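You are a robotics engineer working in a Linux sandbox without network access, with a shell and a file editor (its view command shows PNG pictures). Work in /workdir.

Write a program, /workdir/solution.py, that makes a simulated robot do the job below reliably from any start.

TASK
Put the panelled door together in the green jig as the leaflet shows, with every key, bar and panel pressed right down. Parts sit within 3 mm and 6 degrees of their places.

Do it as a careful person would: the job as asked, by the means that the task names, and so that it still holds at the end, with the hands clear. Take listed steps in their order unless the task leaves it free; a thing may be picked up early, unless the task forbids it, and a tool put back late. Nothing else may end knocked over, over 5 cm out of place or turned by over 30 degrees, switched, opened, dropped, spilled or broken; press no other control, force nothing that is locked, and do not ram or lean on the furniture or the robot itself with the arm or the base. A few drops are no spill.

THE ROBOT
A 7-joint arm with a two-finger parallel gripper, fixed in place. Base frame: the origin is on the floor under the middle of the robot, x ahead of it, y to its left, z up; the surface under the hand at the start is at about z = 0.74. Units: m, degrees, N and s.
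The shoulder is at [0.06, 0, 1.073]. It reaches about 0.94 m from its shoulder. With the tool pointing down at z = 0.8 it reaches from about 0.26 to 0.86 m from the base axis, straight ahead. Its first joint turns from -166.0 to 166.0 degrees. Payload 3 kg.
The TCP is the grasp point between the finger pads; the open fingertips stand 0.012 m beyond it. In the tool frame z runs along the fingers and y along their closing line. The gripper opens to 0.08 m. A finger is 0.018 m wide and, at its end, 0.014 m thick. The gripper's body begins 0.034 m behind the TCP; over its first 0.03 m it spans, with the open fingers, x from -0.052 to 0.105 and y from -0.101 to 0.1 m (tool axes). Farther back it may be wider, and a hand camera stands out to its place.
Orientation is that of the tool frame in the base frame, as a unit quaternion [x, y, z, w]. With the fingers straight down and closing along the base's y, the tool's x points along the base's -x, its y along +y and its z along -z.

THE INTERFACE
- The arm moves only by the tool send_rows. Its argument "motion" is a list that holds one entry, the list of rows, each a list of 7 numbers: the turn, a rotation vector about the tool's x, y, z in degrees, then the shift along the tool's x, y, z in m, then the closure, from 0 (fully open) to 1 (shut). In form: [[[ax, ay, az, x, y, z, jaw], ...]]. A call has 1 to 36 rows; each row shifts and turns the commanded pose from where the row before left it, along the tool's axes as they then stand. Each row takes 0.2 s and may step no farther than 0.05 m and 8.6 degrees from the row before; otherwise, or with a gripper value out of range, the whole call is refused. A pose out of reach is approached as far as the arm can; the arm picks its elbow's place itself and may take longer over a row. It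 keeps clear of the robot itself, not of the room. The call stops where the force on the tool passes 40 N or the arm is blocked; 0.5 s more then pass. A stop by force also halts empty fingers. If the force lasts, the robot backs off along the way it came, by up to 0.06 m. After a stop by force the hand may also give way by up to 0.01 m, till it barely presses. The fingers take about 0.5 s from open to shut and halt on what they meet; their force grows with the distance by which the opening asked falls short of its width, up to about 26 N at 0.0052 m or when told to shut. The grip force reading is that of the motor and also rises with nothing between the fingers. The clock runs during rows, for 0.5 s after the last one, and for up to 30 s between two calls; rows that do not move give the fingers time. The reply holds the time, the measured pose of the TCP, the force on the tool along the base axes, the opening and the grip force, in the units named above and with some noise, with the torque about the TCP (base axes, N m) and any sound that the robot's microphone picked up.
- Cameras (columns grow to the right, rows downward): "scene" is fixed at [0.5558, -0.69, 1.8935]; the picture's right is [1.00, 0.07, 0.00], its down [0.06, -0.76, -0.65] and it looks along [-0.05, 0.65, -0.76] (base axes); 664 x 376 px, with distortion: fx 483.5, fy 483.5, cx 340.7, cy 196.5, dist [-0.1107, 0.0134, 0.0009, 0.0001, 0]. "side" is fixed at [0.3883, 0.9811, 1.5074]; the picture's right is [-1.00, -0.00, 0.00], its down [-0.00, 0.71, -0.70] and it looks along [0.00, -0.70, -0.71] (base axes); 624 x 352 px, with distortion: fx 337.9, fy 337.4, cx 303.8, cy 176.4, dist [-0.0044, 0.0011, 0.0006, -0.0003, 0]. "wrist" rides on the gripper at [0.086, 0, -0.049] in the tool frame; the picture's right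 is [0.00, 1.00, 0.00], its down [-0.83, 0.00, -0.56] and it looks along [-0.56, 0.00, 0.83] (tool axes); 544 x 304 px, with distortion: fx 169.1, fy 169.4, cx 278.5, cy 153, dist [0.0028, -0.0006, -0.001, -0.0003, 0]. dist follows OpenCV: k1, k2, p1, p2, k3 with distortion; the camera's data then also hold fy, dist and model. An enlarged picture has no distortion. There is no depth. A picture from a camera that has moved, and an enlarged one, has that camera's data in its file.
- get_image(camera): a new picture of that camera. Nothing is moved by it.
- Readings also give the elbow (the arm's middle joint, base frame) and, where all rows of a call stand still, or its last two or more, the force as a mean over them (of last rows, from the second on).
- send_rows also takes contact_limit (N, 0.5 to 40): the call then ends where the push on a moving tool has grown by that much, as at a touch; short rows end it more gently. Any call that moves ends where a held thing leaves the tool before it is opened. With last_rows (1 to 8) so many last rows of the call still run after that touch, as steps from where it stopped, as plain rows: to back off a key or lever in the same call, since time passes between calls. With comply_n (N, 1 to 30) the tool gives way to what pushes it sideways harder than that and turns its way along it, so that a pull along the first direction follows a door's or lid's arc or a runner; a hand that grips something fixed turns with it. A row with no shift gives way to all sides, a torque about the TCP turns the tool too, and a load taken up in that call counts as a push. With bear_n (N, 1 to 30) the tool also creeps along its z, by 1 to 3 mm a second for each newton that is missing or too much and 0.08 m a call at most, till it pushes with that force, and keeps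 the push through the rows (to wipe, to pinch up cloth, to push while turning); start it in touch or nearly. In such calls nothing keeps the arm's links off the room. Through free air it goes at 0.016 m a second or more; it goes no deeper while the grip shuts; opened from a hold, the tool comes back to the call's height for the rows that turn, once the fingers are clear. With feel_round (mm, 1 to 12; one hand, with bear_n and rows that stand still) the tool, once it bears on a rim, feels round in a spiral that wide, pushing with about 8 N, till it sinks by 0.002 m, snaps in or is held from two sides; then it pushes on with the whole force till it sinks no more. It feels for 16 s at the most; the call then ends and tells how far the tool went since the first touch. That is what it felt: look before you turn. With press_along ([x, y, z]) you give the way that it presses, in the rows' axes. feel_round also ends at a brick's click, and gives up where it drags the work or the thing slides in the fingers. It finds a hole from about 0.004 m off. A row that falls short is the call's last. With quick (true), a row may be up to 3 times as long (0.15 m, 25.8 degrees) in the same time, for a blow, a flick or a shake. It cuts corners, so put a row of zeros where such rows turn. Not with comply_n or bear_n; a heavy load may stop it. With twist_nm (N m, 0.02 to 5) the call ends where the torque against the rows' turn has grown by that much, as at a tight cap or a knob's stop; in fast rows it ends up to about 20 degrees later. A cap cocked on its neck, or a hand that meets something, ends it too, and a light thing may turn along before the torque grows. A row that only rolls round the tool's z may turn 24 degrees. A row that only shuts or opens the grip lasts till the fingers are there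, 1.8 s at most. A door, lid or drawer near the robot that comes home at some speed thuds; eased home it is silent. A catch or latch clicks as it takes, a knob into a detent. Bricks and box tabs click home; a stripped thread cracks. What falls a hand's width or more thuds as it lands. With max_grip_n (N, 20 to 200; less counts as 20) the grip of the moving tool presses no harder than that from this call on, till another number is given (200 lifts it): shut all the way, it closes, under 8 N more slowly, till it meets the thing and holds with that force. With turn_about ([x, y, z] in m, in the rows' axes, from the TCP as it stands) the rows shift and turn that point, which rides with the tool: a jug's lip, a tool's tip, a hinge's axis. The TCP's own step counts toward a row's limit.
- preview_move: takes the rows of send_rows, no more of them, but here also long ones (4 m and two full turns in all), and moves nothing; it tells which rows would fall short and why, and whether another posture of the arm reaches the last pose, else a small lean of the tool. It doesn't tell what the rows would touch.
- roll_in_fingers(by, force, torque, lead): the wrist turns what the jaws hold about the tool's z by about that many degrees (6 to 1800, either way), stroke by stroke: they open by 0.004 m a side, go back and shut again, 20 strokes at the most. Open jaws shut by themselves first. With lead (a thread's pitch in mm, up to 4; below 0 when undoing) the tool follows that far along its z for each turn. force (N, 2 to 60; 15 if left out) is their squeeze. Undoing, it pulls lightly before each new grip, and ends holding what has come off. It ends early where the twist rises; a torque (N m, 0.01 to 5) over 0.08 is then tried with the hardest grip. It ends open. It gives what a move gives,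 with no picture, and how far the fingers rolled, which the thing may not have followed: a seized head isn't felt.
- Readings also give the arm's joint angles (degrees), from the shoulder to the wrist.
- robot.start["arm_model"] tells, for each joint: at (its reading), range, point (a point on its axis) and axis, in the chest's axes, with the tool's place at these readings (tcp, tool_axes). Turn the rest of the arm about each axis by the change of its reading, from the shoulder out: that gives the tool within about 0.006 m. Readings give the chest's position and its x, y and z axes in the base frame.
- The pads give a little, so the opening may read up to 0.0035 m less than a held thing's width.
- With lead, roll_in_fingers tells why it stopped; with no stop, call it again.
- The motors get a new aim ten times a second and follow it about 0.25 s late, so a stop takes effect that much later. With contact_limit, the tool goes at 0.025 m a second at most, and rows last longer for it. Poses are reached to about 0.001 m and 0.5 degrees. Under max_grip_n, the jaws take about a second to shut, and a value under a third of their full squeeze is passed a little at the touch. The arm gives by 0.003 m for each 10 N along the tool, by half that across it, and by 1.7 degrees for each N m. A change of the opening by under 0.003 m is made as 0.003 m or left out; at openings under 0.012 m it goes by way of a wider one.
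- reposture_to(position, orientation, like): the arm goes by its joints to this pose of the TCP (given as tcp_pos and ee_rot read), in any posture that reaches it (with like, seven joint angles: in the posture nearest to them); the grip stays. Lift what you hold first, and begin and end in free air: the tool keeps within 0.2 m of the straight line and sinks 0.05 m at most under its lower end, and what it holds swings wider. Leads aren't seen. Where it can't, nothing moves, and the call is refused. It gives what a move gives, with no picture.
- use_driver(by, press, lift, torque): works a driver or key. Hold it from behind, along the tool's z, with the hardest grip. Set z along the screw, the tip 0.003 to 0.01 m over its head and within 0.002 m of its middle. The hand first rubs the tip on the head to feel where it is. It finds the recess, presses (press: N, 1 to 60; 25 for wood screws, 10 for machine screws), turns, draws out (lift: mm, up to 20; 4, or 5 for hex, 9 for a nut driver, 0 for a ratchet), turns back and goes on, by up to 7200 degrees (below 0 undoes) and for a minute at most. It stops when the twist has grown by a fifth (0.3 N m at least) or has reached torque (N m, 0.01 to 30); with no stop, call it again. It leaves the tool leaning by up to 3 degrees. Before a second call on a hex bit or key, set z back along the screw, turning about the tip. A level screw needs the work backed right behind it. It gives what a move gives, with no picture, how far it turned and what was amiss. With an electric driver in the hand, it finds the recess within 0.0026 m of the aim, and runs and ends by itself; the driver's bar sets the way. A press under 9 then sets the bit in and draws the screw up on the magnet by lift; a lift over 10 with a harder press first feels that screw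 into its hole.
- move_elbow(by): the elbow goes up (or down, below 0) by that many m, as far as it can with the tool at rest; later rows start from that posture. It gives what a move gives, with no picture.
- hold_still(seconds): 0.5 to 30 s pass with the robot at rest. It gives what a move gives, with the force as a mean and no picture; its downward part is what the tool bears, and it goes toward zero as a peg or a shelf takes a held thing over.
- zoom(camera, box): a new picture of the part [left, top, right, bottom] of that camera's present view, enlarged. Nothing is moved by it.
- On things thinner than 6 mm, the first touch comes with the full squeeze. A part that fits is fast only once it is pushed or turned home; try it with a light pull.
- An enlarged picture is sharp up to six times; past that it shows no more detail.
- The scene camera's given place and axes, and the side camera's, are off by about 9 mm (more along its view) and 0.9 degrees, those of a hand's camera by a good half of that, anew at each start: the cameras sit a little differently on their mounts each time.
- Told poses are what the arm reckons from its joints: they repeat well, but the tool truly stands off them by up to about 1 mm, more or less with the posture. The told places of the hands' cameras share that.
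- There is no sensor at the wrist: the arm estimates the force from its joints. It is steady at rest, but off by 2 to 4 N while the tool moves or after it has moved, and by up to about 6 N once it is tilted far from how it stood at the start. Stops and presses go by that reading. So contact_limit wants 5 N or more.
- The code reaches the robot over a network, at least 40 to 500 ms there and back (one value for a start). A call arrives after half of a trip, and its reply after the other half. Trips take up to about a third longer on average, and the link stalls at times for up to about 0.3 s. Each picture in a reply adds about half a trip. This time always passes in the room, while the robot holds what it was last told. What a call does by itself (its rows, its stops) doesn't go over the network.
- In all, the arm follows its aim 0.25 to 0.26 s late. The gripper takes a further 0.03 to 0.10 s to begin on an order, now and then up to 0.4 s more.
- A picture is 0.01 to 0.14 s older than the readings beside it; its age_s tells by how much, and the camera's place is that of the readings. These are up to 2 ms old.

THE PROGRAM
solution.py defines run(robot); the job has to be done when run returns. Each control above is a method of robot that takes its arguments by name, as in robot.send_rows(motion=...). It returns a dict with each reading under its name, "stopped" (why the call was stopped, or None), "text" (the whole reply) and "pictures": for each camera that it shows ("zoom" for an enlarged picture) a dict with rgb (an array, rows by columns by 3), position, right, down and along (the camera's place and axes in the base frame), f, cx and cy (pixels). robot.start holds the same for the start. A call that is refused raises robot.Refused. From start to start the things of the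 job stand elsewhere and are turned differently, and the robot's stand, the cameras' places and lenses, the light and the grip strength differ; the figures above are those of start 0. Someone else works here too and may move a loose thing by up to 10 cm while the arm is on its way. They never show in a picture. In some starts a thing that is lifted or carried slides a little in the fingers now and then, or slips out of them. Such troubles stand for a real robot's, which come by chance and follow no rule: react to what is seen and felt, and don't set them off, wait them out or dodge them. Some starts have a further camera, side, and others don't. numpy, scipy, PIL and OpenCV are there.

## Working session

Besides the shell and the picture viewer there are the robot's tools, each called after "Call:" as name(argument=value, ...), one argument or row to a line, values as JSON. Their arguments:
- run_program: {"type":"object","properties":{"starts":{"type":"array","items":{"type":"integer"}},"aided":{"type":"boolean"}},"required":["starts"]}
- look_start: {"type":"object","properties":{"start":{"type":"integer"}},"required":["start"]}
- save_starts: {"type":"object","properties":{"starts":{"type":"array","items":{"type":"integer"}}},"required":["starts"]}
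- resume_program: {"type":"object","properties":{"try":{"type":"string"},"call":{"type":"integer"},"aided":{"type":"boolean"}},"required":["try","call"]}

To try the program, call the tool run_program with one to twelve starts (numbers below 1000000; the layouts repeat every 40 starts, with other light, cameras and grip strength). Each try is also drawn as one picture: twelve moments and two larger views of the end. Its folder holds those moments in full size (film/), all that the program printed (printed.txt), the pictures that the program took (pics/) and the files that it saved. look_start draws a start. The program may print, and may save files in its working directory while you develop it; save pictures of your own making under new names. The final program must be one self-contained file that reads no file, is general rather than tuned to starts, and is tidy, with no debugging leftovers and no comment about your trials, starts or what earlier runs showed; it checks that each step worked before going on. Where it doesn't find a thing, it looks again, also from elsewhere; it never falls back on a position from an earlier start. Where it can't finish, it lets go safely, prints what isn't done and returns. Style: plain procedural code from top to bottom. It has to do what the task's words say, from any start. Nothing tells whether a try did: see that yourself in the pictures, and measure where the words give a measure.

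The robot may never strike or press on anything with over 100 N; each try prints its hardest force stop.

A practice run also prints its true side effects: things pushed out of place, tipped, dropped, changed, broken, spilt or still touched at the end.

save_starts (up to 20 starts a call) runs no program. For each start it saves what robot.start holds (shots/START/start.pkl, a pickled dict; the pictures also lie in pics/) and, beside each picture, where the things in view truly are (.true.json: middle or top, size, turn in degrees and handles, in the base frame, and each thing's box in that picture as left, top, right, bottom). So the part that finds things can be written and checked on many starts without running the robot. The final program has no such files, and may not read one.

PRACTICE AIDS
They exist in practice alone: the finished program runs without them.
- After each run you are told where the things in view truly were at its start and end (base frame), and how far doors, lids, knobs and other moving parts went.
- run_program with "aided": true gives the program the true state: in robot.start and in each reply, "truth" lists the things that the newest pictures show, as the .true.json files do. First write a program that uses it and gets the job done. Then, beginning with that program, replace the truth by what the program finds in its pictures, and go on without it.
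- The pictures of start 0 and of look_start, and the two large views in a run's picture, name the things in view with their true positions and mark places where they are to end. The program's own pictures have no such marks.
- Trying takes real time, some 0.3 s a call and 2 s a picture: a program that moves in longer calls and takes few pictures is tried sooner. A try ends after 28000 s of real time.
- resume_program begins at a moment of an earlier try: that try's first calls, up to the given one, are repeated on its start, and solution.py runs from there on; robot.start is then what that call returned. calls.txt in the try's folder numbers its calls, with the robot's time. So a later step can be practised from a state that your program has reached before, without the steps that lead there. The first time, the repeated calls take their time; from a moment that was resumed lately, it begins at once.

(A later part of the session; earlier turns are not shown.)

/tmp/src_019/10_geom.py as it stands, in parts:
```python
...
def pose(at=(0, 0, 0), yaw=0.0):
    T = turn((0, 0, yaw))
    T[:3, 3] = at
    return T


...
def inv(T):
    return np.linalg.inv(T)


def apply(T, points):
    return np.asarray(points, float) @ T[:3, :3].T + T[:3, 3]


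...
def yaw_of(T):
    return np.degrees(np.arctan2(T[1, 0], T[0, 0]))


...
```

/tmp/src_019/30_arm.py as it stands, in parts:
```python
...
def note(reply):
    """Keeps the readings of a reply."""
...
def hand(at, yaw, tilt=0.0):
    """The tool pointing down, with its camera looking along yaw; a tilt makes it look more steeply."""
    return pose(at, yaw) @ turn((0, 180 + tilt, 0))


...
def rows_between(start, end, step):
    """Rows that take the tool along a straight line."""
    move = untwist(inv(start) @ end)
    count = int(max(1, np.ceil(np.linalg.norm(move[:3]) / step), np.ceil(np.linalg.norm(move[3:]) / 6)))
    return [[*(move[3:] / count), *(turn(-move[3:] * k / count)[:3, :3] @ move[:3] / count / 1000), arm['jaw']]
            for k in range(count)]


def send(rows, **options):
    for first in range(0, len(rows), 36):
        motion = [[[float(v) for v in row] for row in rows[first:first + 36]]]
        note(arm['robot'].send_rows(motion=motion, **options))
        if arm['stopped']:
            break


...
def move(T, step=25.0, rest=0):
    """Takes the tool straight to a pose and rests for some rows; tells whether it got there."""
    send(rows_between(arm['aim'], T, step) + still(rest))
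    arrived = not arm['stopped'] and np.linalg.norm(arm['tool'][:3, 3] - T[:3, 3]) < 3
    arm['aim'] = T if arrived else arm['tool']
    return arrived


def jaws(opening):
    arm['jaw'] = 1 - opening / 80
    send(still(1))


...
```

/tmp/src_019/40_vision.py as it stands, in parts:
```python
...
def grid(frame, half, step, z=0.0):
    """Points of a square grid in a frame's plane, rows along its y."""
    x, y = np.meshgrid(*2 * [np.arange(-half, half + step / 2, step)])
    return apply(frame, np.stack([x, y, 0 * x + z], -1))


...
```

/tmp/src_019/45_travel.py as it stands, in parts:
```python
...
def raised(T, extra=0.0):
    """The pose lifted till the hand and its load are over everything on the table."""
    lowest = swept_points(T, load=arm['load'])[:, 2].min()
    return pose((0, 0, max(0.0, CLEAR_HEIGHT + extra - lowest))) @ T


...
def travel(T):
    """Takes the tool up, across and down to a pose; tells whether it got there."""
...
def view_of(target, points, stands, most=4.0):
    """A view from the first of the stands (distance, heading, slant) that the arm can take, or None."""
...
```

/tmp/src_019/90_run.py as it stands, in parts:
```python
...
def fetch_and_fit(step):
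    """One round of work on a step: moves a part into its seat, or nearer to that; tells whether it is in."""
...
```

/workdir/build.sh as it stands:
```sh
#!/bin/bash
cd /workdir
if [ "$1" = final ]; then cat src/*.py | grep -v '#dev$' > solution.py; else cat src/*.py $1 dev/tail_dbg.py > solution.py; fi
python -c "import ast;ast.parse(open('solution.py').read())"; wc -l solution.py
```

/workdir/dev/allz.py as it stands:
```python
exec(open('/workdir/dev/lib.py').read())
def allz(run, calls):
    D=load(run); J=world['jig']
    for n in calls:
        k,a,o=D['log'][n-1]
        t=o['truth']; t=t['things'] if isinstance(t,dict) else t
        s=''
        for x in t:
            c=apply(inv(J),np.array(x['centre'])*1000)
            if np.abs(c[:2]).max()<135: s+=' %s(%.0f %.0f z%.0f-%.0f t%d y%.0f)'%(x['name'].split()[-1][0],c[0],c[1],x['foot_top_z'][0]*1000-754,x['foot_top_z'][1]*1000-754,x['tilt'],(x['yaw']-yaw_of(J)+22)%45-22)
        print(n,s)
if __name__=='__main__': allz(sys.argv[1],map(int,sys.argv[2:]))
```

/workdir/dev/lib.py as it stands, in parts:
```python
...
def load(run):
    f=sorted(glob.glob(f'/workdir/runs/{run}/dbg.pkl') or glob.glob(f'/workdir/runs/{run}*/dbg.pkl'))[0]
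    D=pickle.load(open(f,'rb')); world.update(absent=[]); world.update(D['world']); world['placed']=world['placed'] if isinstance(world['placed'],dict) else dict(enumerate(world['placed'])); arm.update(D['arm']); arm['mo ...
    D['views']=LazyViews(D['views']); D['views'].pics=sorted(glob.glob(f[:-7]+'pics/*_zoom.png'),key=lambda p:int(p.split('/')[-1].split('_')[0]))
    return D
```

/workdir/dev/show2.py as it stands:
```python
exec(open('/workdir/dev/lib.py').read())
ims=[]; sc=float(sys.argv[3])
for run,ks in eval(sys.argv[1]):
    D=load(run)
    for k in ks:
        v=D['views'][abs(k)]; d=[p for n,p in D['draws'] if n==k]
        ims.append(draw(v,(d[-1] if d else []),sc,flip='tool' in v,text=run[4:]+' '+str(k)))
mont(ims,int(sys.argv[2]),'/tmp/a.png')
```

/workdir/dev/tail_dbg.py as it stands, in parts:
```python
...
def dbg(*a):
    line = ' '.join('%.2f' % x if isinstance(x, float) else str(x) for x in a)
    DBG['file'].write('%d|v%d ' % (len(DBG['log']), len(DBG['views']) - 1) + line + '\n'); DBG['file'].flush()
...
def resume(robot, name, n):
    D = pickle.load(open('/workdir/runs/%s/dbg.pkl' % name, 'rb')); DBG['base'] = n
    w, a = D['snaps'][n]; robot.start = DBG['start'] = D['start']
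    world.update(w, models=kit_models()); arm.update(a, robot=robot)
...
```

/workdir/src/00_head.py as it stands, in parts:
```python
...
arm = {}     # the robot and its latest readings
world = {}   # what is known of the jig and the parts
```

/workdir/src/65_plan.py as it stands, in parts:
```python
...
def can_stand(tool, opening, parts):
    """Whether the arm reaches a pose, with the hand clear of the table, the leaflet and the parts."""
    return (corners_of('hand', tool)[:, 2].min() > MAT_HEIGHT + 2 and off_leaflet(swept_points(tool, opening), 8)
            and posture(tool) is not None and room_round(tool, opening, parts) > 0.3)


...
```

```bash
cd /workdir && export OMP_NUM_THREADS=1; python dev/allz.py 030_start39 4 6 16 20 55 56 57 61 63 67 68 69 | sed 's/ y-\?0//g'; python - <<'E'
exec(open('/workdir/dev/lib.py').read())
D=load('030_start39')
for n in (5,11,20,56,62,68):
    k,a,o=D['log'][n-1]; print(n,o['stopped'],o['contact_force'],o['torque'],[l for l in o['text'].split('\n') if not any(l.startswith(w) for w in ('time','tcp','ee_','contact','torque','open','grasp','joint','elbow','chest'))][:3])
E
```

```text
4  s(1 -83 z0-21 t4) r(-120 0 z0-18 t0) b(-36 1 z5-18 t0) s(0 85 z0-18 t0) r(122 1 z0-18 t0) b(1 1 z0-18 t0) k(123 86 z5-30 t0) k(-122 85 z5-30 t0) k(123 -83 z5-32 t5)
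6  s(1 -83 z0-18 t0) r(-120 0 z0-18 t0) b(-36 -0 z5-28 t4) s(0 85 z0-18 t0) r(122 1 z0-18 t0) b(1 1 z0-18 t0) k(123 86 z5-30 t0) k(-122 85 z5-30 t0) k(123 -84 z5-30 t0 y1)
16  s(1 -83 z0-20 t2) r(-120 0 z0-18 t0) b(-37 1 z5-22 t1) s(0 85 z0-18 t0) r(122 1 z0-18 t0) b(1 1 z0-18 t0) k(123 86 z5-30 t0) k(-121 86 z5-30 t0) k(123 -84 z5-32 t3 y1)
20  s(1 -83 z0-20 t2) r(-121 1 z0-18 t0) b(-37 1 z5-22 t1) s(0 85 z0-18 t0) r(122 1 z0-18 t0) b(1 2 z0-18 t0) k(122 87 z5-30 t0) k(-121 86 z5-30 t0 y-1) k(123 -83 z5-32 t4 y1)
55  s(1 -83 z0-18 t0) r(-120 0 z0-18 t0) b(-36 -0 z5-28 t4) s(0 85 z0-18 t0) r(122 1 z0-18 t0) b(37 2 z12-25 t0) b(1 1 z0-18 t0) k(123 86 z5-30 t0 y-1) k(-122 85 z5-30 t0) k(123 -84 z5-30 t0)
56  s(1 -83 z0-20 t3) r(-120 0 z0-18 t0) b(-36 1 z5-28 t3) s(0 85 z0-18 t0) r(122 1 z0-18 t0) b(38 1 z5-18 t0) b(1 1 z0-18 t0) k(123 86 z5-30 t0 y-1) k(-122 85 z5-30 t0) k(123 -83 z5-32 t5)
57  s(1 -83 z0-20 t3) r(-120 0 z0-18 t0) b(-36 1 z5-28 t3) s(0 85 z0-18 t0) r(122 1 z0-18 t0) b(38 1 z5-18 t0) b(1 1 z0-18 t0) k(123 86 z5-30 t0 y-1) k(-122 85 z5-30 t0) k(123 -83 z5-32 t5)
61  s(1 -83 z0-20 t3) r(-120 0 z0-18 t0) b(-36 1 z5-27 t3) s(0 85 z0-18 t0) r(122 1 z0-18 t0) b(38 1 z5-18 t0) b(1 1 z0-18 t0) k(123 86 z5-30 t0 y-1) k(-122 85 z5-30 t0) k(123 -83 z5-32 t5)
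63  s(1 -83 z0-20 t3) r(-120 0 z0-18 t0) b(-36 1 z5-28 t4) s(0 85 z0-18 t0) r(122 1 z0-18 t0) b(38 1 z5-18 t0) b(1 1 z0-18 t0) k(123 86 z5-30 t0 y-1) k(-121 86 z5-30 t0) k(123 -83 z5-32 t5)
67  s(1 -83 z0-19 t2) r(-120 0 z0-18 t0) b(-36 1 z5-28 t4) s(0 85 z0-18 t0) r(122 1 z0-18 t0) b(38 1 z5-21 t1) b(1 1 z0-18 t0) k(123 86 z5-30 t0 y-1) k(-121 86 z5-30 t0) k(123 -83 z5-31 t3)
68  s(1 -83 z0-19 t2) r(-120 0 z0-18 t0) b(-36 1 z5-28 t4) s(0 85 z0-18 t0) r(122 1 z0-18 t0) b(37 2 z5-21 t1) b(1 1 z0-18 t0) k(123 86 z5-30 t0 y-1) k(-121 86 z5-30 t0) k(123 -83 z5-31 t2)
69  s(1 -83 z0-19 t2) r(-120 0 z0-18 t0) b(-36 1 z5-28 t4) s(0 85 z0-18 t0) r(122 1 z0-18 t0) b(37 2 z5-21 t1) b(1 1 z0-18 t0) k(123 86 z5-30 t0 y-1) k(-121 86 z5-30 t0) k(123 -83 z5-31 t3)
5 stopped in row 9: the force on the tool changed by as much as was asked; the commanded pose now lies on the row's line, as far along as the tool got [0.5, 1.5, 1.7] [-0.18, 0.17, -0.02] ["stopped in row 9: the force on the tool changed by as much as was asked; the commanded pose now lies on the row's line, as far along as the tool got"]
11 stopped in row 9: the force on the tool changed by as much as was asked; the commanded pose now lies on the row's line, as far along as the tool got [-1.3, -1.0, 2.5] [0.14, 0.05, 0.12] ["stopped in row 9: the force on the tool changed by as much as was asked; the commanded pose now lies on the row's line, as far along as the tool got"]
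20 stopped in row 9: the force on the tool changed by as much as was asked; the commanded pose now lies on the row's line, as far along as the tool got [-3.4, -1.4, 7.6] [-0.04, 0.15, -0.12] ["stopped in row 9: the force on the tool changed by as much as was asked; the commanded pose now lies on the row's line, as far along as the tool got"]
56 stopped in row 13: the force on the tool changed by as much as was asked; the commanded pose now lies on the row's line, as far along as the tool got [1.2, -1.4, 3.7] [-0.15, 0.18, -0.08] ["stopped in row 13: the force on the tool changed by as much as was asked; the commanded pose now lies on the row's line, as far along as the tool got"]
62 stopped in row 9: the force on the tool changed by as much as was asked; the commanded pose now lies on the row's line, as far along as the tool got [-2.3, -2.2, 4.7] [-0.03, 0.04, -0.16] ["stopped in row 9: the force on the tool changed by as much as was asked; the commanded pose now lies on the row's line, as far along as the tool got"]
68 stopped in row 10: the force on the tool changed by as much as was asked; the commanded pose now lies on the row's line, as far along as the tool got [-1.9, -0.7, 3.8] [0.05, 0.08, 0.05] ["stopped in row 10: the force on the tool changed by as much as was asked; the commanded pose now lies on the row's line, as far along as the tool got"]
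```

```bash
cd /workdir && cat > dev/tail_f1.py <<'E'


def truth_line(o):
    t = o['truth']; t = t['things'] if isinstance(t, dict) else t
    s = ''
    for x in t:
        c = apply(inv(world['jig']), np.array(x['centre']) * 1000)
        z = np.round(np.array(x['foot_top_z']) * 1000 - 754)
        if np.abs(c[:2]).max() < 135 and 'key' not in x['name'] and ('cross' in x['name'] or tuple(z) != (0, 18)):
            s += ' %s(%.0f %.0f z%.0f-%.0f t%d)' % (x['name'].split()[-1][0], c[0], c[1], *z, x['tilt'])
    return s

def tell(tag):
    o = arm['robot'].hold_still(seconds=0.5); note(o)
    dbg('T', tag, (apply(inv(world['jig']), arm['tool'][:3, 3]) - (0, 0, 12)).round(1), arm['force'], truth_line(o))

def step(by, tag=''):
    J = world['jig']
    T = pose(J[:3, :3] @ np.array(by, float)) @ arm['aim']
    send(rows_between(arm['aim'], T, 1)); arm['aim'] = arm['tool'] if arm['stopped'] else T
    tell(tag)

def shot(at, heading, slant, half=16, away=110):
    J = world['jig']; p = apply(J, at)
    v = view_of(p, grid(pose(p), half, 2 * half).reshape(-1, 3), [(a, yaw_of(J) + heading, slant) for a in (away, away + 20, away + 40, away + 70)], 6)
    dbg('shot', at, heading, slant, v and v['n'])

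def run(robot):
    resume(robot, '029_start39', 380)
    note(robot.hold_still(seconds=0.5))
    J = world['jig']
    shot((37, 70, 8), 90, 50); shot((37, 70, 8), 90, 10); shot((37, 70, 8), 45, 45)
    shot((-37, -70, 12), 90, 0); shot((-37, -70, 12), 180, 50); shot((-37, 0, 12), 180, 50); shot((-37, 70, 12), 180, 50)
    shot((37, 0, 12), 90, 50); shot((37, 0, 12), 0, 45)
    g = hand(apply(J, (-37, -40, 8 + 4 + 12)), yaw_of(J) + 90)
    jaws(24); travel(raised(g)); move(g, 4); jaws(0); tell('gripped')
    for k in range(5): step((0, 0, 1.5), 'up')
    for k in range(5): step((0, 0, -1.5), 'down')
    for d in (1, 1, -1, -1): step((0, d, 0), 'along')
    jaws(24); tell('open'); move(raised(g), 5); tell('end')
E
./build.sh dev/tail_f1.py
```

```text
1542 solution.py
```

Call:
resume_program(
  try="029_start39",
  call=380,
  aided=true,
)

```text
start 39: the program ran to its end; ended at 601 s after 58 calls; force stops 0; side effects: none; picture: runs/031_start39/film.png
truly, at the start (base frame, m): long mitred stile middle [0.202, 0.575, 0.757], turned 48.0 degrees; short mitred rail middle [0.331, 0.514, 0.757], turned 48.0 degrees; short cross bar middle [0.698, 0.049, 0.754], turned 50.0 degrees; long mitred stile middle [0.252, 0.529, 0.757], turned 48.0 degrees; short mitred rail middle [0.381, 0.468, 0.757], turned 48.0 degrees; short cross bar middle [0.729, 0.023, 0.754], turned 50.0 degrees; long middle bar middle [0.677, 0.092, 0.757], turned 50.0 degrees; walnut panel middle [0.748, -0.123, 0.758], turned -40.0 degrees; walnut panel middle [0.844, -0.008, 0.758], turned -40.0 degrees; oak panel middle [0.796, -0.065, 0.758], turned -40.0 degrees; oak panel middle [0.846, 0.11, 0.758], turned -40.0 degrees; walnut panel middle [0.936,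 0.074, 0.758], turned -150.0 degrees; walnut panel middle [0.686, -0.084, 0.758], turned -40.0 degrees; butterfly key middle [0.144, 0.364, 0.752], turned 56.0 degrees; butterfly key middle [0.234, 0.327, 0.76], turned 32.0 degrees; butterfly key middle [0.24, 0.399, 0.76], turned -98.0 degrees
truly, at the end (base frame, m): long mitred stile middle [0.475, 0.206, 0.763], turned -45.0 degrees; short mitred rail middle [0.449, 0.352, 0.763], turned -135.0 degrees; short cross bar middle [0.508, 0.292, 0.771], turned 45.0 degrees; long mitred stile middle [0.594, 0.325, 0.763], turned 135.0 degrees; short mitred rail middle [0.62, 0.18, 0.763], turned 45.0 degrees; short cross bar middle [0.729, 0.023, 0.754], turned 50.0 degrees; long middle bar middle [0.534, 0.266, 0.763], turned 135.0 degrees; walnut panel middle [0.748, -0.123, 0.758], turned -40.0 degrees; walnut panel middle [0.844, -0.008, 0.758], turned -40.0 degrees; oak panel middle [0.796, -0.065, 0.758], turned -40.0 degrees; oak panel middle [0.846, 0.11, 0.758], turned -40.0 degrees; walnut panel middle [0.936, 0.074, 0.758], turned -150.0 degrees; walnut panel middle [0.686, -0.084, 0.758], turned -40.0 degrees; butterfly key middle [0.681, 0.239, 0.772], turned 89.0 degrees; butterfly key middle [0.508, 0.412, 0.772], turned 0.0 degrees; butterfly key middle [0.56, 0.12, 0.772], turned 180.0 degrees
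real 76 s; cpu 0 s; MB 147 calls 58 placed 10
```

```bash
cd /workdir && grep -E " T |shot|STOP|Trace" runs/031_start39/dbg.txt | cut -c1-150; export OMP_NUM_THREADS=1; python dev/show2.py "[('031_start39',[0,1,2,3,4,5,6,7,8])]" 3 1.0
```

```text
3|v0 shot (37, 70, 8) 90 50 0
5|v1 shot (37, 70, 8) 90 10 1
7|v2 shot (37, 70, 8) 45 45 2
10|v3 shot (-37, -70, 12) 90 0 3
13|v4 shot (-37, -70, 12) 180 50 4
15|v5 shot (-37, 0, 12) 180 50 5
17|v6 shot (-37, 70, 12) 180 50 6
19|v7 shot (37, 0, 12) 90 50 7
21|v8 shot (37, 0, 12) 0 45 8
26|v8 T gripped [-37.  -40.   12.1] [ 0.7 -0.2  1.5]  b(-36 0 z5-28 t4)
28|v8 T up [-36.8 -40.3  12.8] [ 1.   0.1 -1. ]  s(0 -84 z0-19 t0) b(-36 0 z5-28 t4) s(0 85 z0-19 t0)
30|v8 T up [-36.9 -40.3  15. ] [ 0.   0.4 -2. ]  s(0 -84 z0-22 t1) b(-36 0 z7-30 t4) s(0 85 z0-22 t1)
32|v8 T up [-37.2 -40.2  15.9] [ 0.   0.7 -2.2]  s(0 -84 z0-23 t1) b(-36 0 z8-31 t4) s(0 85 z0-24 t1)
34|v8 T up [-36.8 -40.3  17.6] [ 0.3  0.2 -2.5]  s(0 -84 z0-26 t2) b(-36 0 z10-33 t4) s(0 85 z0-26 t2)
36|v8 T up [-36.9 -40.2  18.7] [ 0.3  0.4 -2.7]  s(0 -84 z0-28 t2) b(-36 0 z11-34 t4) s(0 85 z0-28 t2)
38|v8 T down [-36.8 -40.3  17. ] [-0.4  0.2 -2.4]  s(0 -84 z0-25 t2) b(-36 0 z10-33 t4) s(0 85 z0-26 t2)
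40|v8 T down [-36.8 -40.3  16. ] [-0.2  0.5 -2.5]  s(0 -84 z0-23 t1) b(-36 0 z9-32 t4) s(0 85 z0-24 t1)
42|v8 T down [-36.9 -40.2  14.5] [ 0.1  0.8 -2.3]  s(0 -84 z0-21 t1) b(-36 0 z7-30 t4) s(0 85 z0-21 t1)
44|v8 T down [-36.8 -40.4  13.4] [ 0.1  0.9 -2.1]  s(0 -84 z0-19 t1) b(-36 0 z6-29 t4) s(0 85 z0-20 t0)
46|v8 T down [-37.  -40.3  12.4] [0.1 1.3 0.1]  b(-36 0 z5-28 t4)
48|v8 T along [-37.  -39.9  12.4] [-2.1 -1.3 -0.1]  b(-37 1 z5-28 t4)
50|v8 T along [-36.9 -39.6  12.5] [-5.7 -3.2  0.8]  b(-37 1 z5-28 t4)
52|v8 T along [-37.3 -39.4  12.5] [-3.1 -1.9 -0.1]  b(-37 1 z5-28 t4)
54|v8 T along [-37.3 -39.4  12.5] [-0.7  1.  -0.6]  b(-37 1 z5-28 t4)
56|v8 T open [-37.1 -39.6  12.5] [-1.2  0.5  0.1]  b(-37 1 z5-28 t4)
58|v8 T end [-36.9 -40.1  40. ] [-0.6 -1.7  0.2]  b(-37 1 z5-28 t4)
```

View /tmp/a.png

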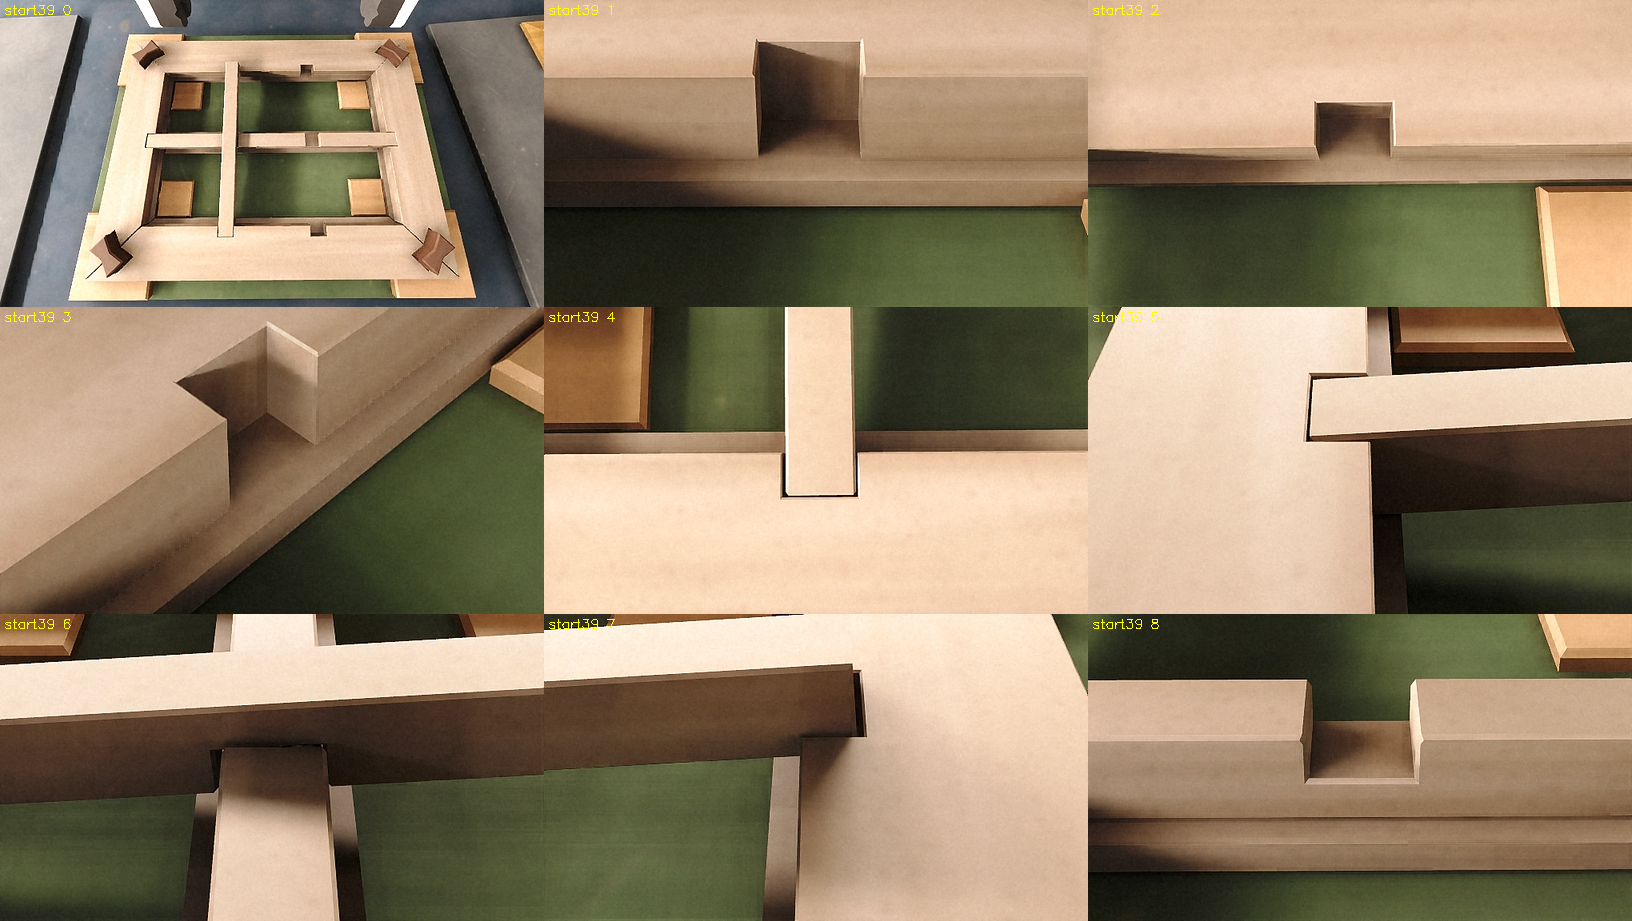

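```bash
cd /workdir && export OMP_NUM_THREADS=1; python dev/allz.py 031_start39 26 35 36 | sed 's/ y-\?0//g'; python dev/allz.py 024_start1 20 30 34 38 42 50 58 66 | sed 's/ y-\?0//g'; python dev/allz.py 029_start10 312 313 320 321 322 333 334 335 336 354 355| sed 's/ y-\?0//g'
```

```text
26  s(0 -84 z0-18 t0) r(-121 1 z0-18 t0) b(-36 0 z5-28 t4) s(0 85 z0-18 t0) r(122 1 z0-18 t0) b(1 2 z0-18 t0) k(123 86 z5-30 t0 y-1) k(-122 85 z5-30 t0 y-1) k(123 -84 z5-30 t0)
35  s(0 -84 z0-28 t2) r(-121 1 z0-18 t0) b(-36 0 z12-35 t4) s(0 85 z0-29 t2) r(122 1 z0-18 t0) b(1 2 z0-18 t0) k(123 86 z5-31 t3 y-1) k(-122 85 z15-41 t2 y-1) k(123 -83 z5-32 t4)
36  s(0 -84 z0-28 t2) r(-121 1 z0-18 t0) b(-36 0 z11-34 t4) s(0 85 z0-28 t2) r(122 1 z0-18 t0) b(1 2 z0-18 t0) k(123 86 z5-31 t3 y-1) k(-122 85 z14-40 t2 y-1) k(123 -83 z5-32 t4)
20  s(1 -84 z0-18 t0) r(-122 -0 z0-18 t0) b(-38 1 z20-33 t0) s(-0 85 z0-18 t0) r(120 1 z0-18 t0) b(0 1 z0-18 t0) k(-121 -85 z5-30 t0 y1) k(122 86 z5-30 t0 y-1) k(122 -84 z5-30 t0)
30  s(1 -84 z0-18 t0) r(-122 -0 z0-18 t0) b(-37 1 z15-30 t1) s(-0 85 z0-18 t0) r(120 1 z0-18 t0) b(0 1 z0-18 t0) k(-121 -85 z5-30 t0 y1) k(122 86 z5-30 t0 y-1) k(122 -84 z5-30 t0)
34  s(-0 -84 z0-18 t0) r(-122 -0 z0-18 t0) b(-37 1 z10-29 t2) s(-0 85 z0-18 t0) r(120 1 z0-18 t0) b(0 1 z0-18 t0) k(-121 -85 z5-30 t0 y1) k(122 86 z5-30 t0 y-1) k(122 -84 z5-30 t0)
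38  s(1 -84 z0-18 t0) r(-122 -0 z0-18 t0) b(-37 1 z5-29 t4) s(-0 85 z0-18 t0) r(120 2 z0-18 t0) b(0 1 z0-18 t0) k(-121 -85 z5-30 t0 y1) k(122 86 z5-30 t0 y-1) k(122 -84 z5-30 t0)
42  s(1 -84 z0-18 t0) r(-122 -0 z0-18 t0) b(-37 1 z5-29 t4) s(-0 85 z0-18 t0) r(120 2 z0-18 t0) b(0 1 z0-18 t0) k(-121 -85 z5-30 t0 y1) k(122 86 z5-30 t0 y-1) k(122 -84 z5-30 t0)
50  s(-0 -84 z0-18 t0) r(-122 -0 z0-18 t0) b(-38 1 z5-29 t4) s(-1 85 z0-18 t0) r(120 2 z0-18 t0) b(0 1 z0-18 t0) k(-121 -85 z5-30 t0) k(121 87 z5-30 t0) k(122 -84 z5-30 t0)
58  s(-0 -84 z0-28 t2) r(-122 -0 z0-18 t0) b(-38 1 z12-35 t4) s(-1 85 z0-28 t2) r(120 2 z0-18 t0) b(0 1 z0-18 t0) k(-121 -85 z14-40 t2) k(122 86 z5-31 t3) k(122 -83 z5-32 t3 y1)
66  s(-0 -84 z0-18 t0) r(-122 -0 z0-18 t0) b(-38 1 z5-29 t4) s(-1 85 z0-18 t0) r(120 2 z0-18 t0) b(0 1 z0-18 t0) k(-121 -85 z5-30 t0) k(122 87 z5-30 t0 y1) k(122 -84 z5-30 t0 y1)
312  s(2 -86 z0-18 t0) r(-120 -1 z0-18 t0) s(1 83 z0-18 t0) r(122 -1 z0-18 t0) b(1 -0 z10-31 t1) k(123 84 z5-30 t0) k(-121 83 z5-30 t0) k(-120 -86 z5-30 t0 y-1)
313  s(2 -86 z0-18 t0) r(-120 -1 z0-18 t0) s(1 83 z0-18 t0) r(122 -1 z0-18 t0) b(1 -0 z9-31 t1 y-1) k(123 84 z5-30 t0) k(-121 83 z5-30 t0) k(-120 -86 z5-30 t0 y-1)
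320  s(2 -86 z0-18 t0) r(-120 -1 z0-18 t0) s(1 83 z0-18 t0) r(123 -0 z0-18 t0) b(1 -0 z9-31 t1 y-1) k(123 84 z5-30 t0) k(-121 83 z5-30 t0) k(-120 -86 z5-30 t0 y-1)
321  s(2 -86 z0-18 t0) r(-120 -1 z0-18 t0) s(1 83 z0-18 t0) r(123 -0 z0-18 t0) b(1 2 z4-31 t2 y-2) k(123 84 z5-30 t0) k(-121 83 z5-30 t0) k(-120 -86 z5-30 t0 y-1)
322  s(2 -86 z0-18 t0) r(-120 -1 z0-18 t0) s(1 83 z0-18 t0) r(123 -0 z0-18 t0) b(1 2 z4-31 t2 y-2) k(123 84 z5-30 t0) k(-121 83 z5-30 t0) k(-120 -86 z5-30 t0 y-1)
333  s(2 -86 z0-18 t0) r(-120 -1 z0-18 t0) s(1 83 z0-18 t0) r(123 -0 z0-18 t0) b(1 2 z4-31 t2 y-2) k(123 84 z5-30 t0) k(-121 83 z5-30 t0) k(-120 -86 z5-30 t0 y-1)
334  s(2 -86 z0-18 t0) r(-120 -1 z0-18 t0) s(1 83 z0-18 t0) r(123 -0 z0-18 t0) b(1 2 z4-31 t2 y-2) k(123 84 z5-30 t0) k(-121 83 z5-30 t0) k(-120 -86 z5-30 t0 y-1)
335  s(2 -86 z0-18 t0) r(-120 -1 z0-18 t0) s(1 83 z0-18 t0) r(123 -0 z0-18 t0) b(1 2 z4-31 t2 y-2) k(123 84 z5-30 t0) k(-121 83 z5-30 t0) k(-120 -86 z5-30 t0 y-1)
336  s(2 -86 z0-18 t0) r(-120 -1 z0-18 t0) s(1 83 z0-18 t0) r(123 -0 z0-18 t0) b(1 2 z4-31 t2 y-2) k(123 84 z5-30 t0) k(-121 83 z5-30 t0) k(-120 -86 z5-30 t0 y-1)
354  s(2 -86 z0-18 t0) r(-120 -1 z0-18 t0) s(0 83 z0-18 t0) r(122 -1 z0-26 t12) b(-0 -1 z0-19 t0) k(121 85 z7-36 t11 y1) k(-122 84 z5-30 t0) k(-121 -87 z5-30 t0)
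355  s(2 -86 z0-18 t0) r(-120 -1 z0-18 t0) s(0 83 z0-18 t0) r(122 -1 z0-26 t12) b(1 -1 z0-19 t0) k(121 85 z7-36 t11) k(-122 84 z5-30 t0) k(-121 -87 z5-30 t0)
```

```bash
cd /workdir && python - <<'E'
s=open('dev/tail_f1.py').read()
open('dev/tail_f0.py','w').write(s[:s.index('def run(robot)')])
E
cat dev/tail_f0.py - > /tmp/f2.py <<'E'
def run(robot):
    resume(robot, '029_start39', 380)
    note(robot.hold_still(seconds=0.5))
    J = world['jig']
    g = hand(apply(J, (-37, 74, 31 + 12)), yaw_of(J) + 90)
    travel(raised(g)); jaws(0); move(g, 4); tell('over')
    for k in range(14):
        step((0, 0, -1.5), 'down')
        if arm['force'][2] > 22: break
    for k in range(12):
        step((0, 0, 1.5), 'up')
    move(raised(g), 5); tell('end')
E
./build.sh /tmp/f2.py
```

```text
1541 solution.py
```

Call:
resume_program(
  try="029_start39",
  call=380,
  aided=true,
)

```text
start 39: the program ran to its end; ended at 593 s after 59 calls; force stops 0; side effects: none; picture: runs/032_start39/film.png
truly, at the start (base frame, m): long mitred stile middle [0.202, 0.575, 0.757], turned 48.0 degrees; short mitred rail middle [0.331, 0.514, 0.757], turned 48.0 degrees; short cross bar middle [0.698, 0.049, 0.754], turned 50.0 degrees; long mitred stile middle [0.252, 0.529, 0.757], turned 48.0 degrees; short mitred rail middle [0.381, 0.468, 0.757], turned 48.0 degrees; short cross bar middle [0.729, 0.023, 0.754], turned 50.0 degrees; long middle bar middle [0.677, 0.092, 0.757], turned 50.0 degrees; walnut panel middle [0.748, -0.123, 0.758], turned -40.0 degrees; walnut panel middle [0.844, -0.008, 0.758], turned -40.0 degrees; oak panel middle [0.796, -0.065, 0.758], turned -40.0 degrees; oak panel middle [0.846, 0.11, 0.758], turned -40.0 degrees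; walnut panel middle [0.936, 0.074, 0.758], turned -150.0 degrees; walnut panel middle [0.686, -0.084, 0.758], turned -40.0 degrees; butterfly key middle [0.144, 0.364, 0.752], turned 56.0 degrees; butterfly key middle [0.234, 0.327, 0.76], turned 32.0 degrees; butterfly key middle [0.24, 0.399, 0.76], turned -98.0 degrees
truly, at the end (base frame, m): long mitred stile middle [0.475, 0.206, 0.763], turned -45.0 degrees; short mitred rail middle [0.449, 0.351, 0.763], turned -135.0 degrees; short cross bar middle [0.508, 0.291, 0.77], turned 45.0 degrees; long mitred stile middle [0.594, 0.325, 0.763], turned 135.0 degrees; short mitred rail middle [0.62, 0.18, 0.763], turned 45.0 degrees; short cross bar middle [0.729, 0.023, 0.754], turned 50.0 degrees; long middle bar middle [0.535, 0.265, 0.763], turned 135.0 degrees; walnut panel middle [0.748, -0.123, 0.758], turned -40.0 degrees; walnut panel middle [0.844, -0.008, 0.758], turned -40.0 degrees; oak panel middle [0.796, -0.065, 0.758], turned -40.0 degrees; oak panel middle [0.846, 0.11, 0.758], turned -40.0 degrees; walnut panel middle [0.936, 0.074, 0.758], turned -150.0 degrees; walnut panel middle [0.686, -0.084, 0.758], turned -40.0 degrees; butterfly key middle [0.681, 0.24, 0.771], turned 90.0 degrees; butterfly key middle [0.509, 0.412, 0.771], turned 0.0 degrees; butterfly key middle [0.56, 0.119, 0.771], turned -179.0 degrees
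real 90 s; cpu 0 s; MB 146 calls 59 placed 10
```

```bash
cd /workdir && grep -E " T |shot|STOP|Trace|TEXT" runs/032_start39/dbg.txt | cut -c1-150
```

```text
5|v-1 T over [-36.9  74.   31.3] [ 0.8 -0.5  0.3]  b(-36 0 z5-28 t4)
7|v-1 T down [-36.8  74.   30. ] [ 0.7 -0.3  1. ]  b(-36 0 z5-28 t4)
9|v-1 T down [-37.   74.2  28.4] [1.1 0.2 1.1]  b(-36 0 z5-27 t3)
11|v-1 T down [-36.9  74.1  27.2] [1.2 0.1 1.2]  b(-36 0 z5-26 t3)
13|v-1 T down [-36.8  74.1  25.7] [1.3 0.  1.5]  s(1 -83 z0-19 t1) b(-37 1 z5-25 t2)
15|v-1 T down [-36.8  74.2  24.5] [0.5 0.2 1.5]  s(1 -83 z0-19 t2) b(-37 1 z5-23 t2)
17|v-1 T down [-36.8  74.5  22.7] [ 0.1 -0.4  1.7]  s(1 -83 z0-20 t3) b(-36 1 z5-21 t1)
19|v-1 T down [-36.8  74.3  21.7] [ 0.4 -0.6  1.4]  s(1 -83 z0-20 t3) b(-36 1 z6-20 t1)
21|v-1 T down [-36.9  74.3  20.2] [ 0.1 -0.6  0.8]  s(1 -83 z0-20 t4) b(-36 1 z6-19 t0)
23|v-1 T down [-36.6  74.3  19.3] [-0.1 -0.7  1.6]  s(1 -83 z0-21 t4) b(-36 1 z5-19 t0)
25|v-1 T down [-36.6  74.3  19.3] [-1.1 -1.5  5.2]  s(1 -83 z0-21 t4) b(-36 1 z5-19 t0)
27|v-1 T down [-36.6  74.3  19.3] [-1.9 -2.   7.4]  s(1 -83 z0-21 t4) b(-36 1 z5-19 t0)
29|v-1 T down [-36.6  74.3  19.3] [-3.3 -3.1 11.6]  s(1 -83 z0-21 t4) b(-36 1 z5-19 t0)
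31|v-1 T down [-36.6  74.4  19.3] [-4.2 -3.6 13.7]  s(1 -83 z0-21 t4) b(-36 1 z5-19 t0)
33|v-1 T down [-36.6  74.4  19.3] [-4.8 -4.2 15.8]  s(1 -83 z0-21 t4) b(-36 1 z5-19 t0)
35|v-1 T up [-36.6  74.4  19.3] [-4.1 -3.6 13.7]  s(1 -83 z0-21 t4) b(-36 1 z5-19 t0)
37|v-1 T up [-36.5  74.4  19.3] [-3.4 -3.  11.6]  s(1 -83 z0-21 t4) b(-36 1 z5-19 t0)
39|v-1 T up [-36.6  74.5  19.3] [-2.6 -2.6  9.5]  s(1 -83 z0-21 t4) b(-36 1 z5-19 t0)
41|v-1 T up [-36.6  74.5  19.3] [-1.1 -1.5  5.3]  s(1 -83 z0-21 t4) b(-36 1 z5-19 t0)
43|v-1 T up [-36.6  74.5  19.3] [-0.4 -0.9  3.3]  s(1 -83 z0-21 t4) b(-36 1 z5-19 t0)
45|v-1 T up [-36.8  74.4  20.2] [ 0.  -0.7  0.8]  s(1 -83 z0-20 t3) b(-36 1 z6-19 t0)
47|v-1 T up [-36.8  74.4  21.4] [-0.2 -0.6  0.7]  s(1 -83 z0-20 t3) b(-36 1 z6-20 t0)
49|v-1 T up [-36.7  74.4  22.2] [ 0.6 -0.8  0.1]  s(1 -83 z0-20 t3) b(-36 1 z6-21 t1)
51|v-1 T up [-36.8  74.1  23.7] [ 0.9 -1.1  0.2]  s(1 -83 z0-19 t2) b(-36 1 z6-22 t1)
53|v-1 T up [-36.8  74.1  25. ] [ 0.8 -1.2 -0.1]  s(1 -83 z0-19 t1) b(-36 1 z6-24 t2)
55|v-1 T up [-36.8  74.   26.7] [ 1.  -1.3 -0.4]  s(1 -83 z0-19 t1) b(-37 1 z5-25 t3)
57|v-1 T up [-36.8  74.2  28.1] [ 0.9 -1.2 -0.4]  b(-36 0 z5-27 t3)
59|v-1 T end [-36.8  74.   39.8] [ 0.  0. -1.]  b(-36 0 z5-27 t3)
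```

```bash
cd /workdir && cat dev/tail_f0.py - > /tmp/f3.py <<'E'
def press(name, seat):
    J = world['jig']
    g = hand(apply(J, (37, 0, 32 + 12)), yaw_of(J) + 90)
    travel(raised(g)); jaws(80); move(g, 4); tell('over')
    for k in range(30):
        step((0, 0, -1.0), 'down')
        if arm['force'][2] > 28: break
    for k in range(6):
        step((0, 0, 3), 'up')
    move(raised(g), 5); tell('end')
    raise SystemExit

def run(robot):
    resume(robot, '029_start39', 380)
    note(robot.hold_still(seconds=0.5))
    try: fetch_and_fit(10)
    except SystemExit: pass
E
./build.sh /tmp/f3.py
```

```text
1546 solution.py
```

Call:
resume_program(
  try="029_start39",
  call=380,
  aided=true,
)

```text
start 39: the program ran to its end; ended at 643 s after 98 calls; force stops 0; side effects: none; picture: runs/033_start39/film.png
truly, at the start (base frame, m): long mitred stile middle [0.202, 0.575, 0.757], turned 48.0 degrees; short mitred rail middle [0.331, 0.514, 0.757], turned 48.0 degrees; short cross bar middle [0.698, 0.049, 0.754], turned 50.0 degrees; long mitred stile middle [0.252, 0.529, 0.757], turned 48.0 degrees; short mitred rail middle [0.381, 0.468, 0.757], turned 48.0 degrees; short cross bar middle [0.729, 0.023, 0.754], turned 50.0 degrees; long middle bar middle [0.677, 0.092, 0.757], turned 50.0 degrees; walnut panel middle [0.748, -0.123, 0.758], turned -40.0 degrees; walnut panel middle [0.844, -0.008, 0.758], turned -40.0 degrees; oak panel middle [0.796, -0.065, 0.758], turned -40.0 degrees; oak panel middle [0.846, 0.11, 0.758], turned -40.0 degrees; walnut panel middle [0.936, 0.074, 0.758], turned -150.0 degrees; walnut panel middle [0.686, -0.084, 0.758], turned -40.0 degrees; butterfly key middle [0.144, 0.364,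 0.752], turned 56.0 degrees; butterfly key middle [0.234, 0.327, 0.76], turned 32.0 degrees; butterfly key middle [0.24, 0.399, 0.76], turned -98.0 degrees
truly, at the end (base frame, m): long mitred stile middle [0.475, 0.206, 0.763], turned -45.0 degrees; short mitred rail middle [0.449, 0.352, 0.763], turned -135.0 degrees; short cross bar middle [0.508, 0.291, 0.77], turned 45.0 degrees; long mitred stile middle [0.594, 0.325, 0.763], turned 135.0 degrees; short mitred rail middle [0.62, 0.18, 0.763], turned 45.0 degrees; short cross bar middle [0.561, 0.239, 0.774], turned 45.0 degrees; long middle bar middle [0.535, 0.266, 0.763], turned 135.0 degrees; walnut panel middle [0.748, -0.123, 0.758], turned -40.0 degrees; walnut panel middle [0.844, -0.008, 0.758], turned -40.0 degrees; oak panel middle [0.796, -0.065, 0.758], turned -40.0 degrees; oak panel middle [0.846, 0.11, 0.758], turned -40.0 degrees; walnut panel middle [0.936, 0.074, 0.758], turned -150.0 degrees; walnut panel middle [0.686, -0.084, 0.758], turned -40.0 degrees; butterfly key middle [0.681, 0.239, 0.772], turned 90.0 degrees; butterfly key middle [0.509, 0.412, 0.772], turned -1.0 degrees; butterfly key middle [0.56, 0.119, 0.772], turned -179.0 degrees
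real 116 s; cpu 2 s; MB 191 calls 98 placed 10
```

```bash
cd /workdir; grep -E " T |shot|STOP|Trace|TEXT|rub|first" runs/033_start39/dbg.txt | cut -c1-150
```

```text
23|v4 first 11.26
24|v4 rub 1.20 [ 0.56  0.41 -0.38] over -2.24 [-2.8  0.6  7.7] None
32|v5 T over [37.1 -0.3 32.2] [-0.9  0.1 -0.8]  b(-36 0 z5-28 t4) b(37 0 z13-27 t0)
34|v5 T down [37.2 -0.3 31.2] [-0.7  0.2 -0.6]  b(-36 0 z5-28 t4) b(37 0 z13-27 t0)
36|v5 T down [37.  -0.2 30. ] [-0.7  0.  -0.3]  b(-36 0 z5-28 t4) b(37 0 z13-27 t0)
38|v5 T down [37.  -0.3 29.2] [-1.2  0.  -0.1]  b(-36 0 z5-28 t4) b(37 0 z13-27 t0)
40|v5 T down [37.  -0.4 28. ] [-0.5 -0.5  0.3]  b(-36 0 z5-28 t4) b(37 0 z13-27 t0)
42|v5 T down [37.1 -0.3 27.1] [-0.1 -1.   0.5]  b(-36 0 z5-28 t4) b(37 0 z13-27 t0)
44|v5 T down [37.2  0.2 25.9] [ 0.  -1.1  0.2]  b(-36 0 z5-28 t4) b(37 0 z13-27 t0)
46|v5 T down [37.1  0.2 24.7] [-0.1 -1.5  0.2]  b(-36 0 z5-28 t4) b(37 0 z13-27 t0)
48|v5 T down [37.1  0.1 24. ] [-0.2 -1.3  0.6]  b(-36 0 z5-28 t4) b(37 0 z13-27 t0)
50|v5 T down [37.2  0.1 23. ] [-0.2 -1.1  0.6]  b(-36 0 z5-28 t4) b(37 0 z13-27 t0)
52|v5 T down [37.2  0.2 21.8] [-0.4 -0.6  1. ]  b(-36 0 z5-28 t4) b(37 0 z13-27 t0)
54|v5 T down [37.1  0.4 20.8] [-0.3 -0.6  1.3]  b(-36 0 z5-28 t4) b(37 0 z13-27 t0)
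56|v5 T down [37.2  0.4 19.9] [ 0.3 -1.   1.2]  b(-36 0 z5-28 t4) b(37 0 z13-27 t0)
58|v5 T down [37.2  0.4 19.4] [ 0.1 -0.8  2.2]  b(-36 0 z5-28 t4) b(37 0 z13-27 t0)
60|v5 T down [37.3  0.4 19.4] [-0.3 -1.   3.3]  b(-36 0 z5-28 t4) b(37 0 z13-27 t0)
62|v5 T down [37.4  0.5 19.4] [-1.1 -1.2  5.5]  b(-36 0 z5-28 t4) b(37 0 z13-26 t0)
64|v5 T down [37.3  0.6 19.3] [-2.  -1.7  7.9]  b(-36 0 z5-28 t4) b(37 0 z13-26 t0)
66|v5 T down [37.4  0.6 19.3] [-2.9 -2.2 10.3]  b(-36 0 z5-28 t4) b(37 0 z13-26 t0)
68|v5 T down [37.4  0.7 19.3] [-3.8 -2.6 12.5]  b(-36 0 z5-28 t4) b(37 0 z13-26 t0)
70|v5 T down [37.4  0.8 19.3] [-4.8 -3.1 14.9]  b(-36 0 z5-28 t4) b(37 0 z13-26 t0)
72|v5 T down [37.4  0.9 19.3] [-5.6 -3.6 17.2]  b(-36 0 z5-28 t4) b(37 0 z13-26 t0)
74|v5 T down [37.4  0.9 19.3] [-4.3 -4.7 18.9]  b(-36 0 z5-28 t4) b(37 0 z13-26 t0)
76|v5 T down [37.4  0.9 19.3] [-5.1 -5.1 21.1]  b(-36 0 z5-28 t4) b(37 0 z13-26 t0)
78|v5 T down [37.3  0.7 19.2] [-5.9 -5.5 23.4]  b(-36 0 z5-28 t4) b(37 0 z13-26 t0)
80|v5 T down [37.3  0.7 19.2] [-5.1 -3.9 25. ]  b(-36 0 z5-28 t4) b(38 1 z13-26 t0)
82|v5 T down [37.3  0.7 19.2] [-6.  -4.3 27.3]  b(-36 0 z5-28 t4) b(38 1 z13-26 t0)
84|v5 T down [37.4  0.8 19.2] [-6.8 -4.7 29.6]  b(-36 0 z5-28 t4) b(38 1 z13-26 t0)
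86|v5 T up [37.4  0.8 19.2] [-5.2 -3.9 24.9]  b(-36 0 z5-28 t4) b(38 1 z13-26 t0)
88|v5 T up [37.3  0.9 19.2] [-2.6 -2.7 18.1]  b(-36 0 z5-28 t4) b(38 1 z13-26 t0)
90|v5 T up [37.4  0.8 19.2] [ 0.3 -1.4 11.3]  b(-36 0 z5-28 t4) b(38 1 z13-26 t0)
92|v5 T up [37.2  0.4 19.2] [ 2.  -0.5  4.8]  b(-36 0 z5-28 t4) b(38 1 z13-26 t0)
94|v5 T up [37.2  0.4 20.3] [-0.1 -0.9  0.9]  b(-36 0 z5-28 t4) b(38 1 z13-26 t0)
96|v5 T up [37.3  0.4 22.6] [-0.4 -0.9  1. ]  b(-36 0 z5-28 t4) b(38 1 z13-26 t0)
98|v5 T end [37.2  0.4 38.2] [ 0.4 -0.8 -0.2]  b(-36 0 z5-28 t4) b(38 1 z13-26 t0)
```

```bash
cd /workdir && cat dev/tail_f0.py - > /tmp/f3.py <<'E'
def press(name, seat):
    J = world['jig']
    g = next(g for g in (hand(apply(J, (37, 0, 30 + 12)), yaw_of(J) + a) for a in (0, 180)) if can_stand(g, 80, []))
    travel(raised(g)); jaws(80); move(g, 4); tell('over')
    for k in range(30):
        step((0, 0, -1.2), 'down')
        if arm['force'][2] > 28: break
    for k in range(6):
        step((0, 0, 3), 'up')
    move(raised(g), 5); tell('end')
    raise SystemExit

def run(robot):
    resume(robot, '029_start39', 380)
    note(robot.hold_still(seconds=0.5))
    try: fetch_and_fit(10)
    except SystemExit: pass
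E
./build.sh /tmp/f3.py
```

```text
1546 solution.py
```

Call:
resume_program(
  try="029_start39",
  call=380,
  aided=true,
)

```text
start 39: the program ran to its end; ended at 633 s after 86 calls; force stops 0; side effects: none; picture: runs/034_start39/film.png
truly, at the start (base frame, m): long mitred stile middle [0.202, 0.575, 0.757], turned 48.0 degrees; short mitred rail middle [0.331, 0.514, 0.757], turned 48.0 degrees; short cross bar middle [0.698, 0.049, 0.754], turned 50.0 degrees; long mitred stile middle [0.252, 0.529, 0.757], turned 48.0 degrees; short mitred rail middle [0.381, 0.468, 0.757], turned 48.0 degrees; short cross bar middle [0.729, 0.023, 0.754], turned 50.0 degrees; long middle bar middle [0.677, 0.092, 0.757], turned 50.0 degrees; walnut panel middle [0.748, -0.123, 0.758], turned -40.0 degrees; walnut panel middle [0.844, -0.008, 0.758], turned -40.0 degrees; oak panel middle [0.796, -0.065, 0.758], turned -40.0 degrees; oak panel middle [0.846, 0.11, 0.758], turned -40.0 degrees; walnut panel middle [0.936, 0.074, 0.758], turned -150.0 degrees; walnut panel middle [0.686, -0.084, 0.758], turned -40.0 degrees; butterfly key middle [0.144, 0.364, 0.752], turned 56.0 degrees; butterfly key middle [0.234, 0.327, 0.76], turned 32.0 degrees; butterfly key middle [0.24, 0.399, 0.76], turned -98.0 degrees
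truly, at the end (base frame, m): long mitred stile middle [0.475, 0.206, 0.763], turned -45.0 degrees; short mitred rail middle [0.449, 0.352, 0.763], turned -135.0 degrees; short cross bar middle [0.508, 0.292, 0.77], turned 45.0 degrees; long mitred stile middle [0.594, 0.325, 0.763], turned 135.0 degrees; short mitred rail middle [0.621, 0.18, 0.763], turned 45.0 degrees; short cross bar middle [0.561, 0.239, 0.769], turned 45.0 degrees; long middle bar middle [0.535, 0.266, 0.763], turned 135.0 degrees; walnut panel middle [0.748, -0.123, 0.758], turned -40.0 degrees; walnut panel middle [0.844, -0.008, 0.758], turned -40.0 degrees; oak panel middle [0.796, -0.065, 0.758], turned -40.0 degrees; oak panel middle [0.846, 0.11, 0.758], turned -40.0 degrees; walnut panel middle [0.936, 0.074, 0.758], turned -150.0 degrees; walnut panel middle [0.686, -0.084, 0.758], turned -40.0 degrees; butterfly key middle [0.681, 0.239, 0.771], turned 90.0 degrees; butterfly key middle [0.509, 0.412, 0.771], turned -1.0 degrees; butterfly key middle [0.56, 0.119, 0.771], turned -179.0 degrees
real 133 s; cpu 2 s; MB 190 calls 86 placed 10
```

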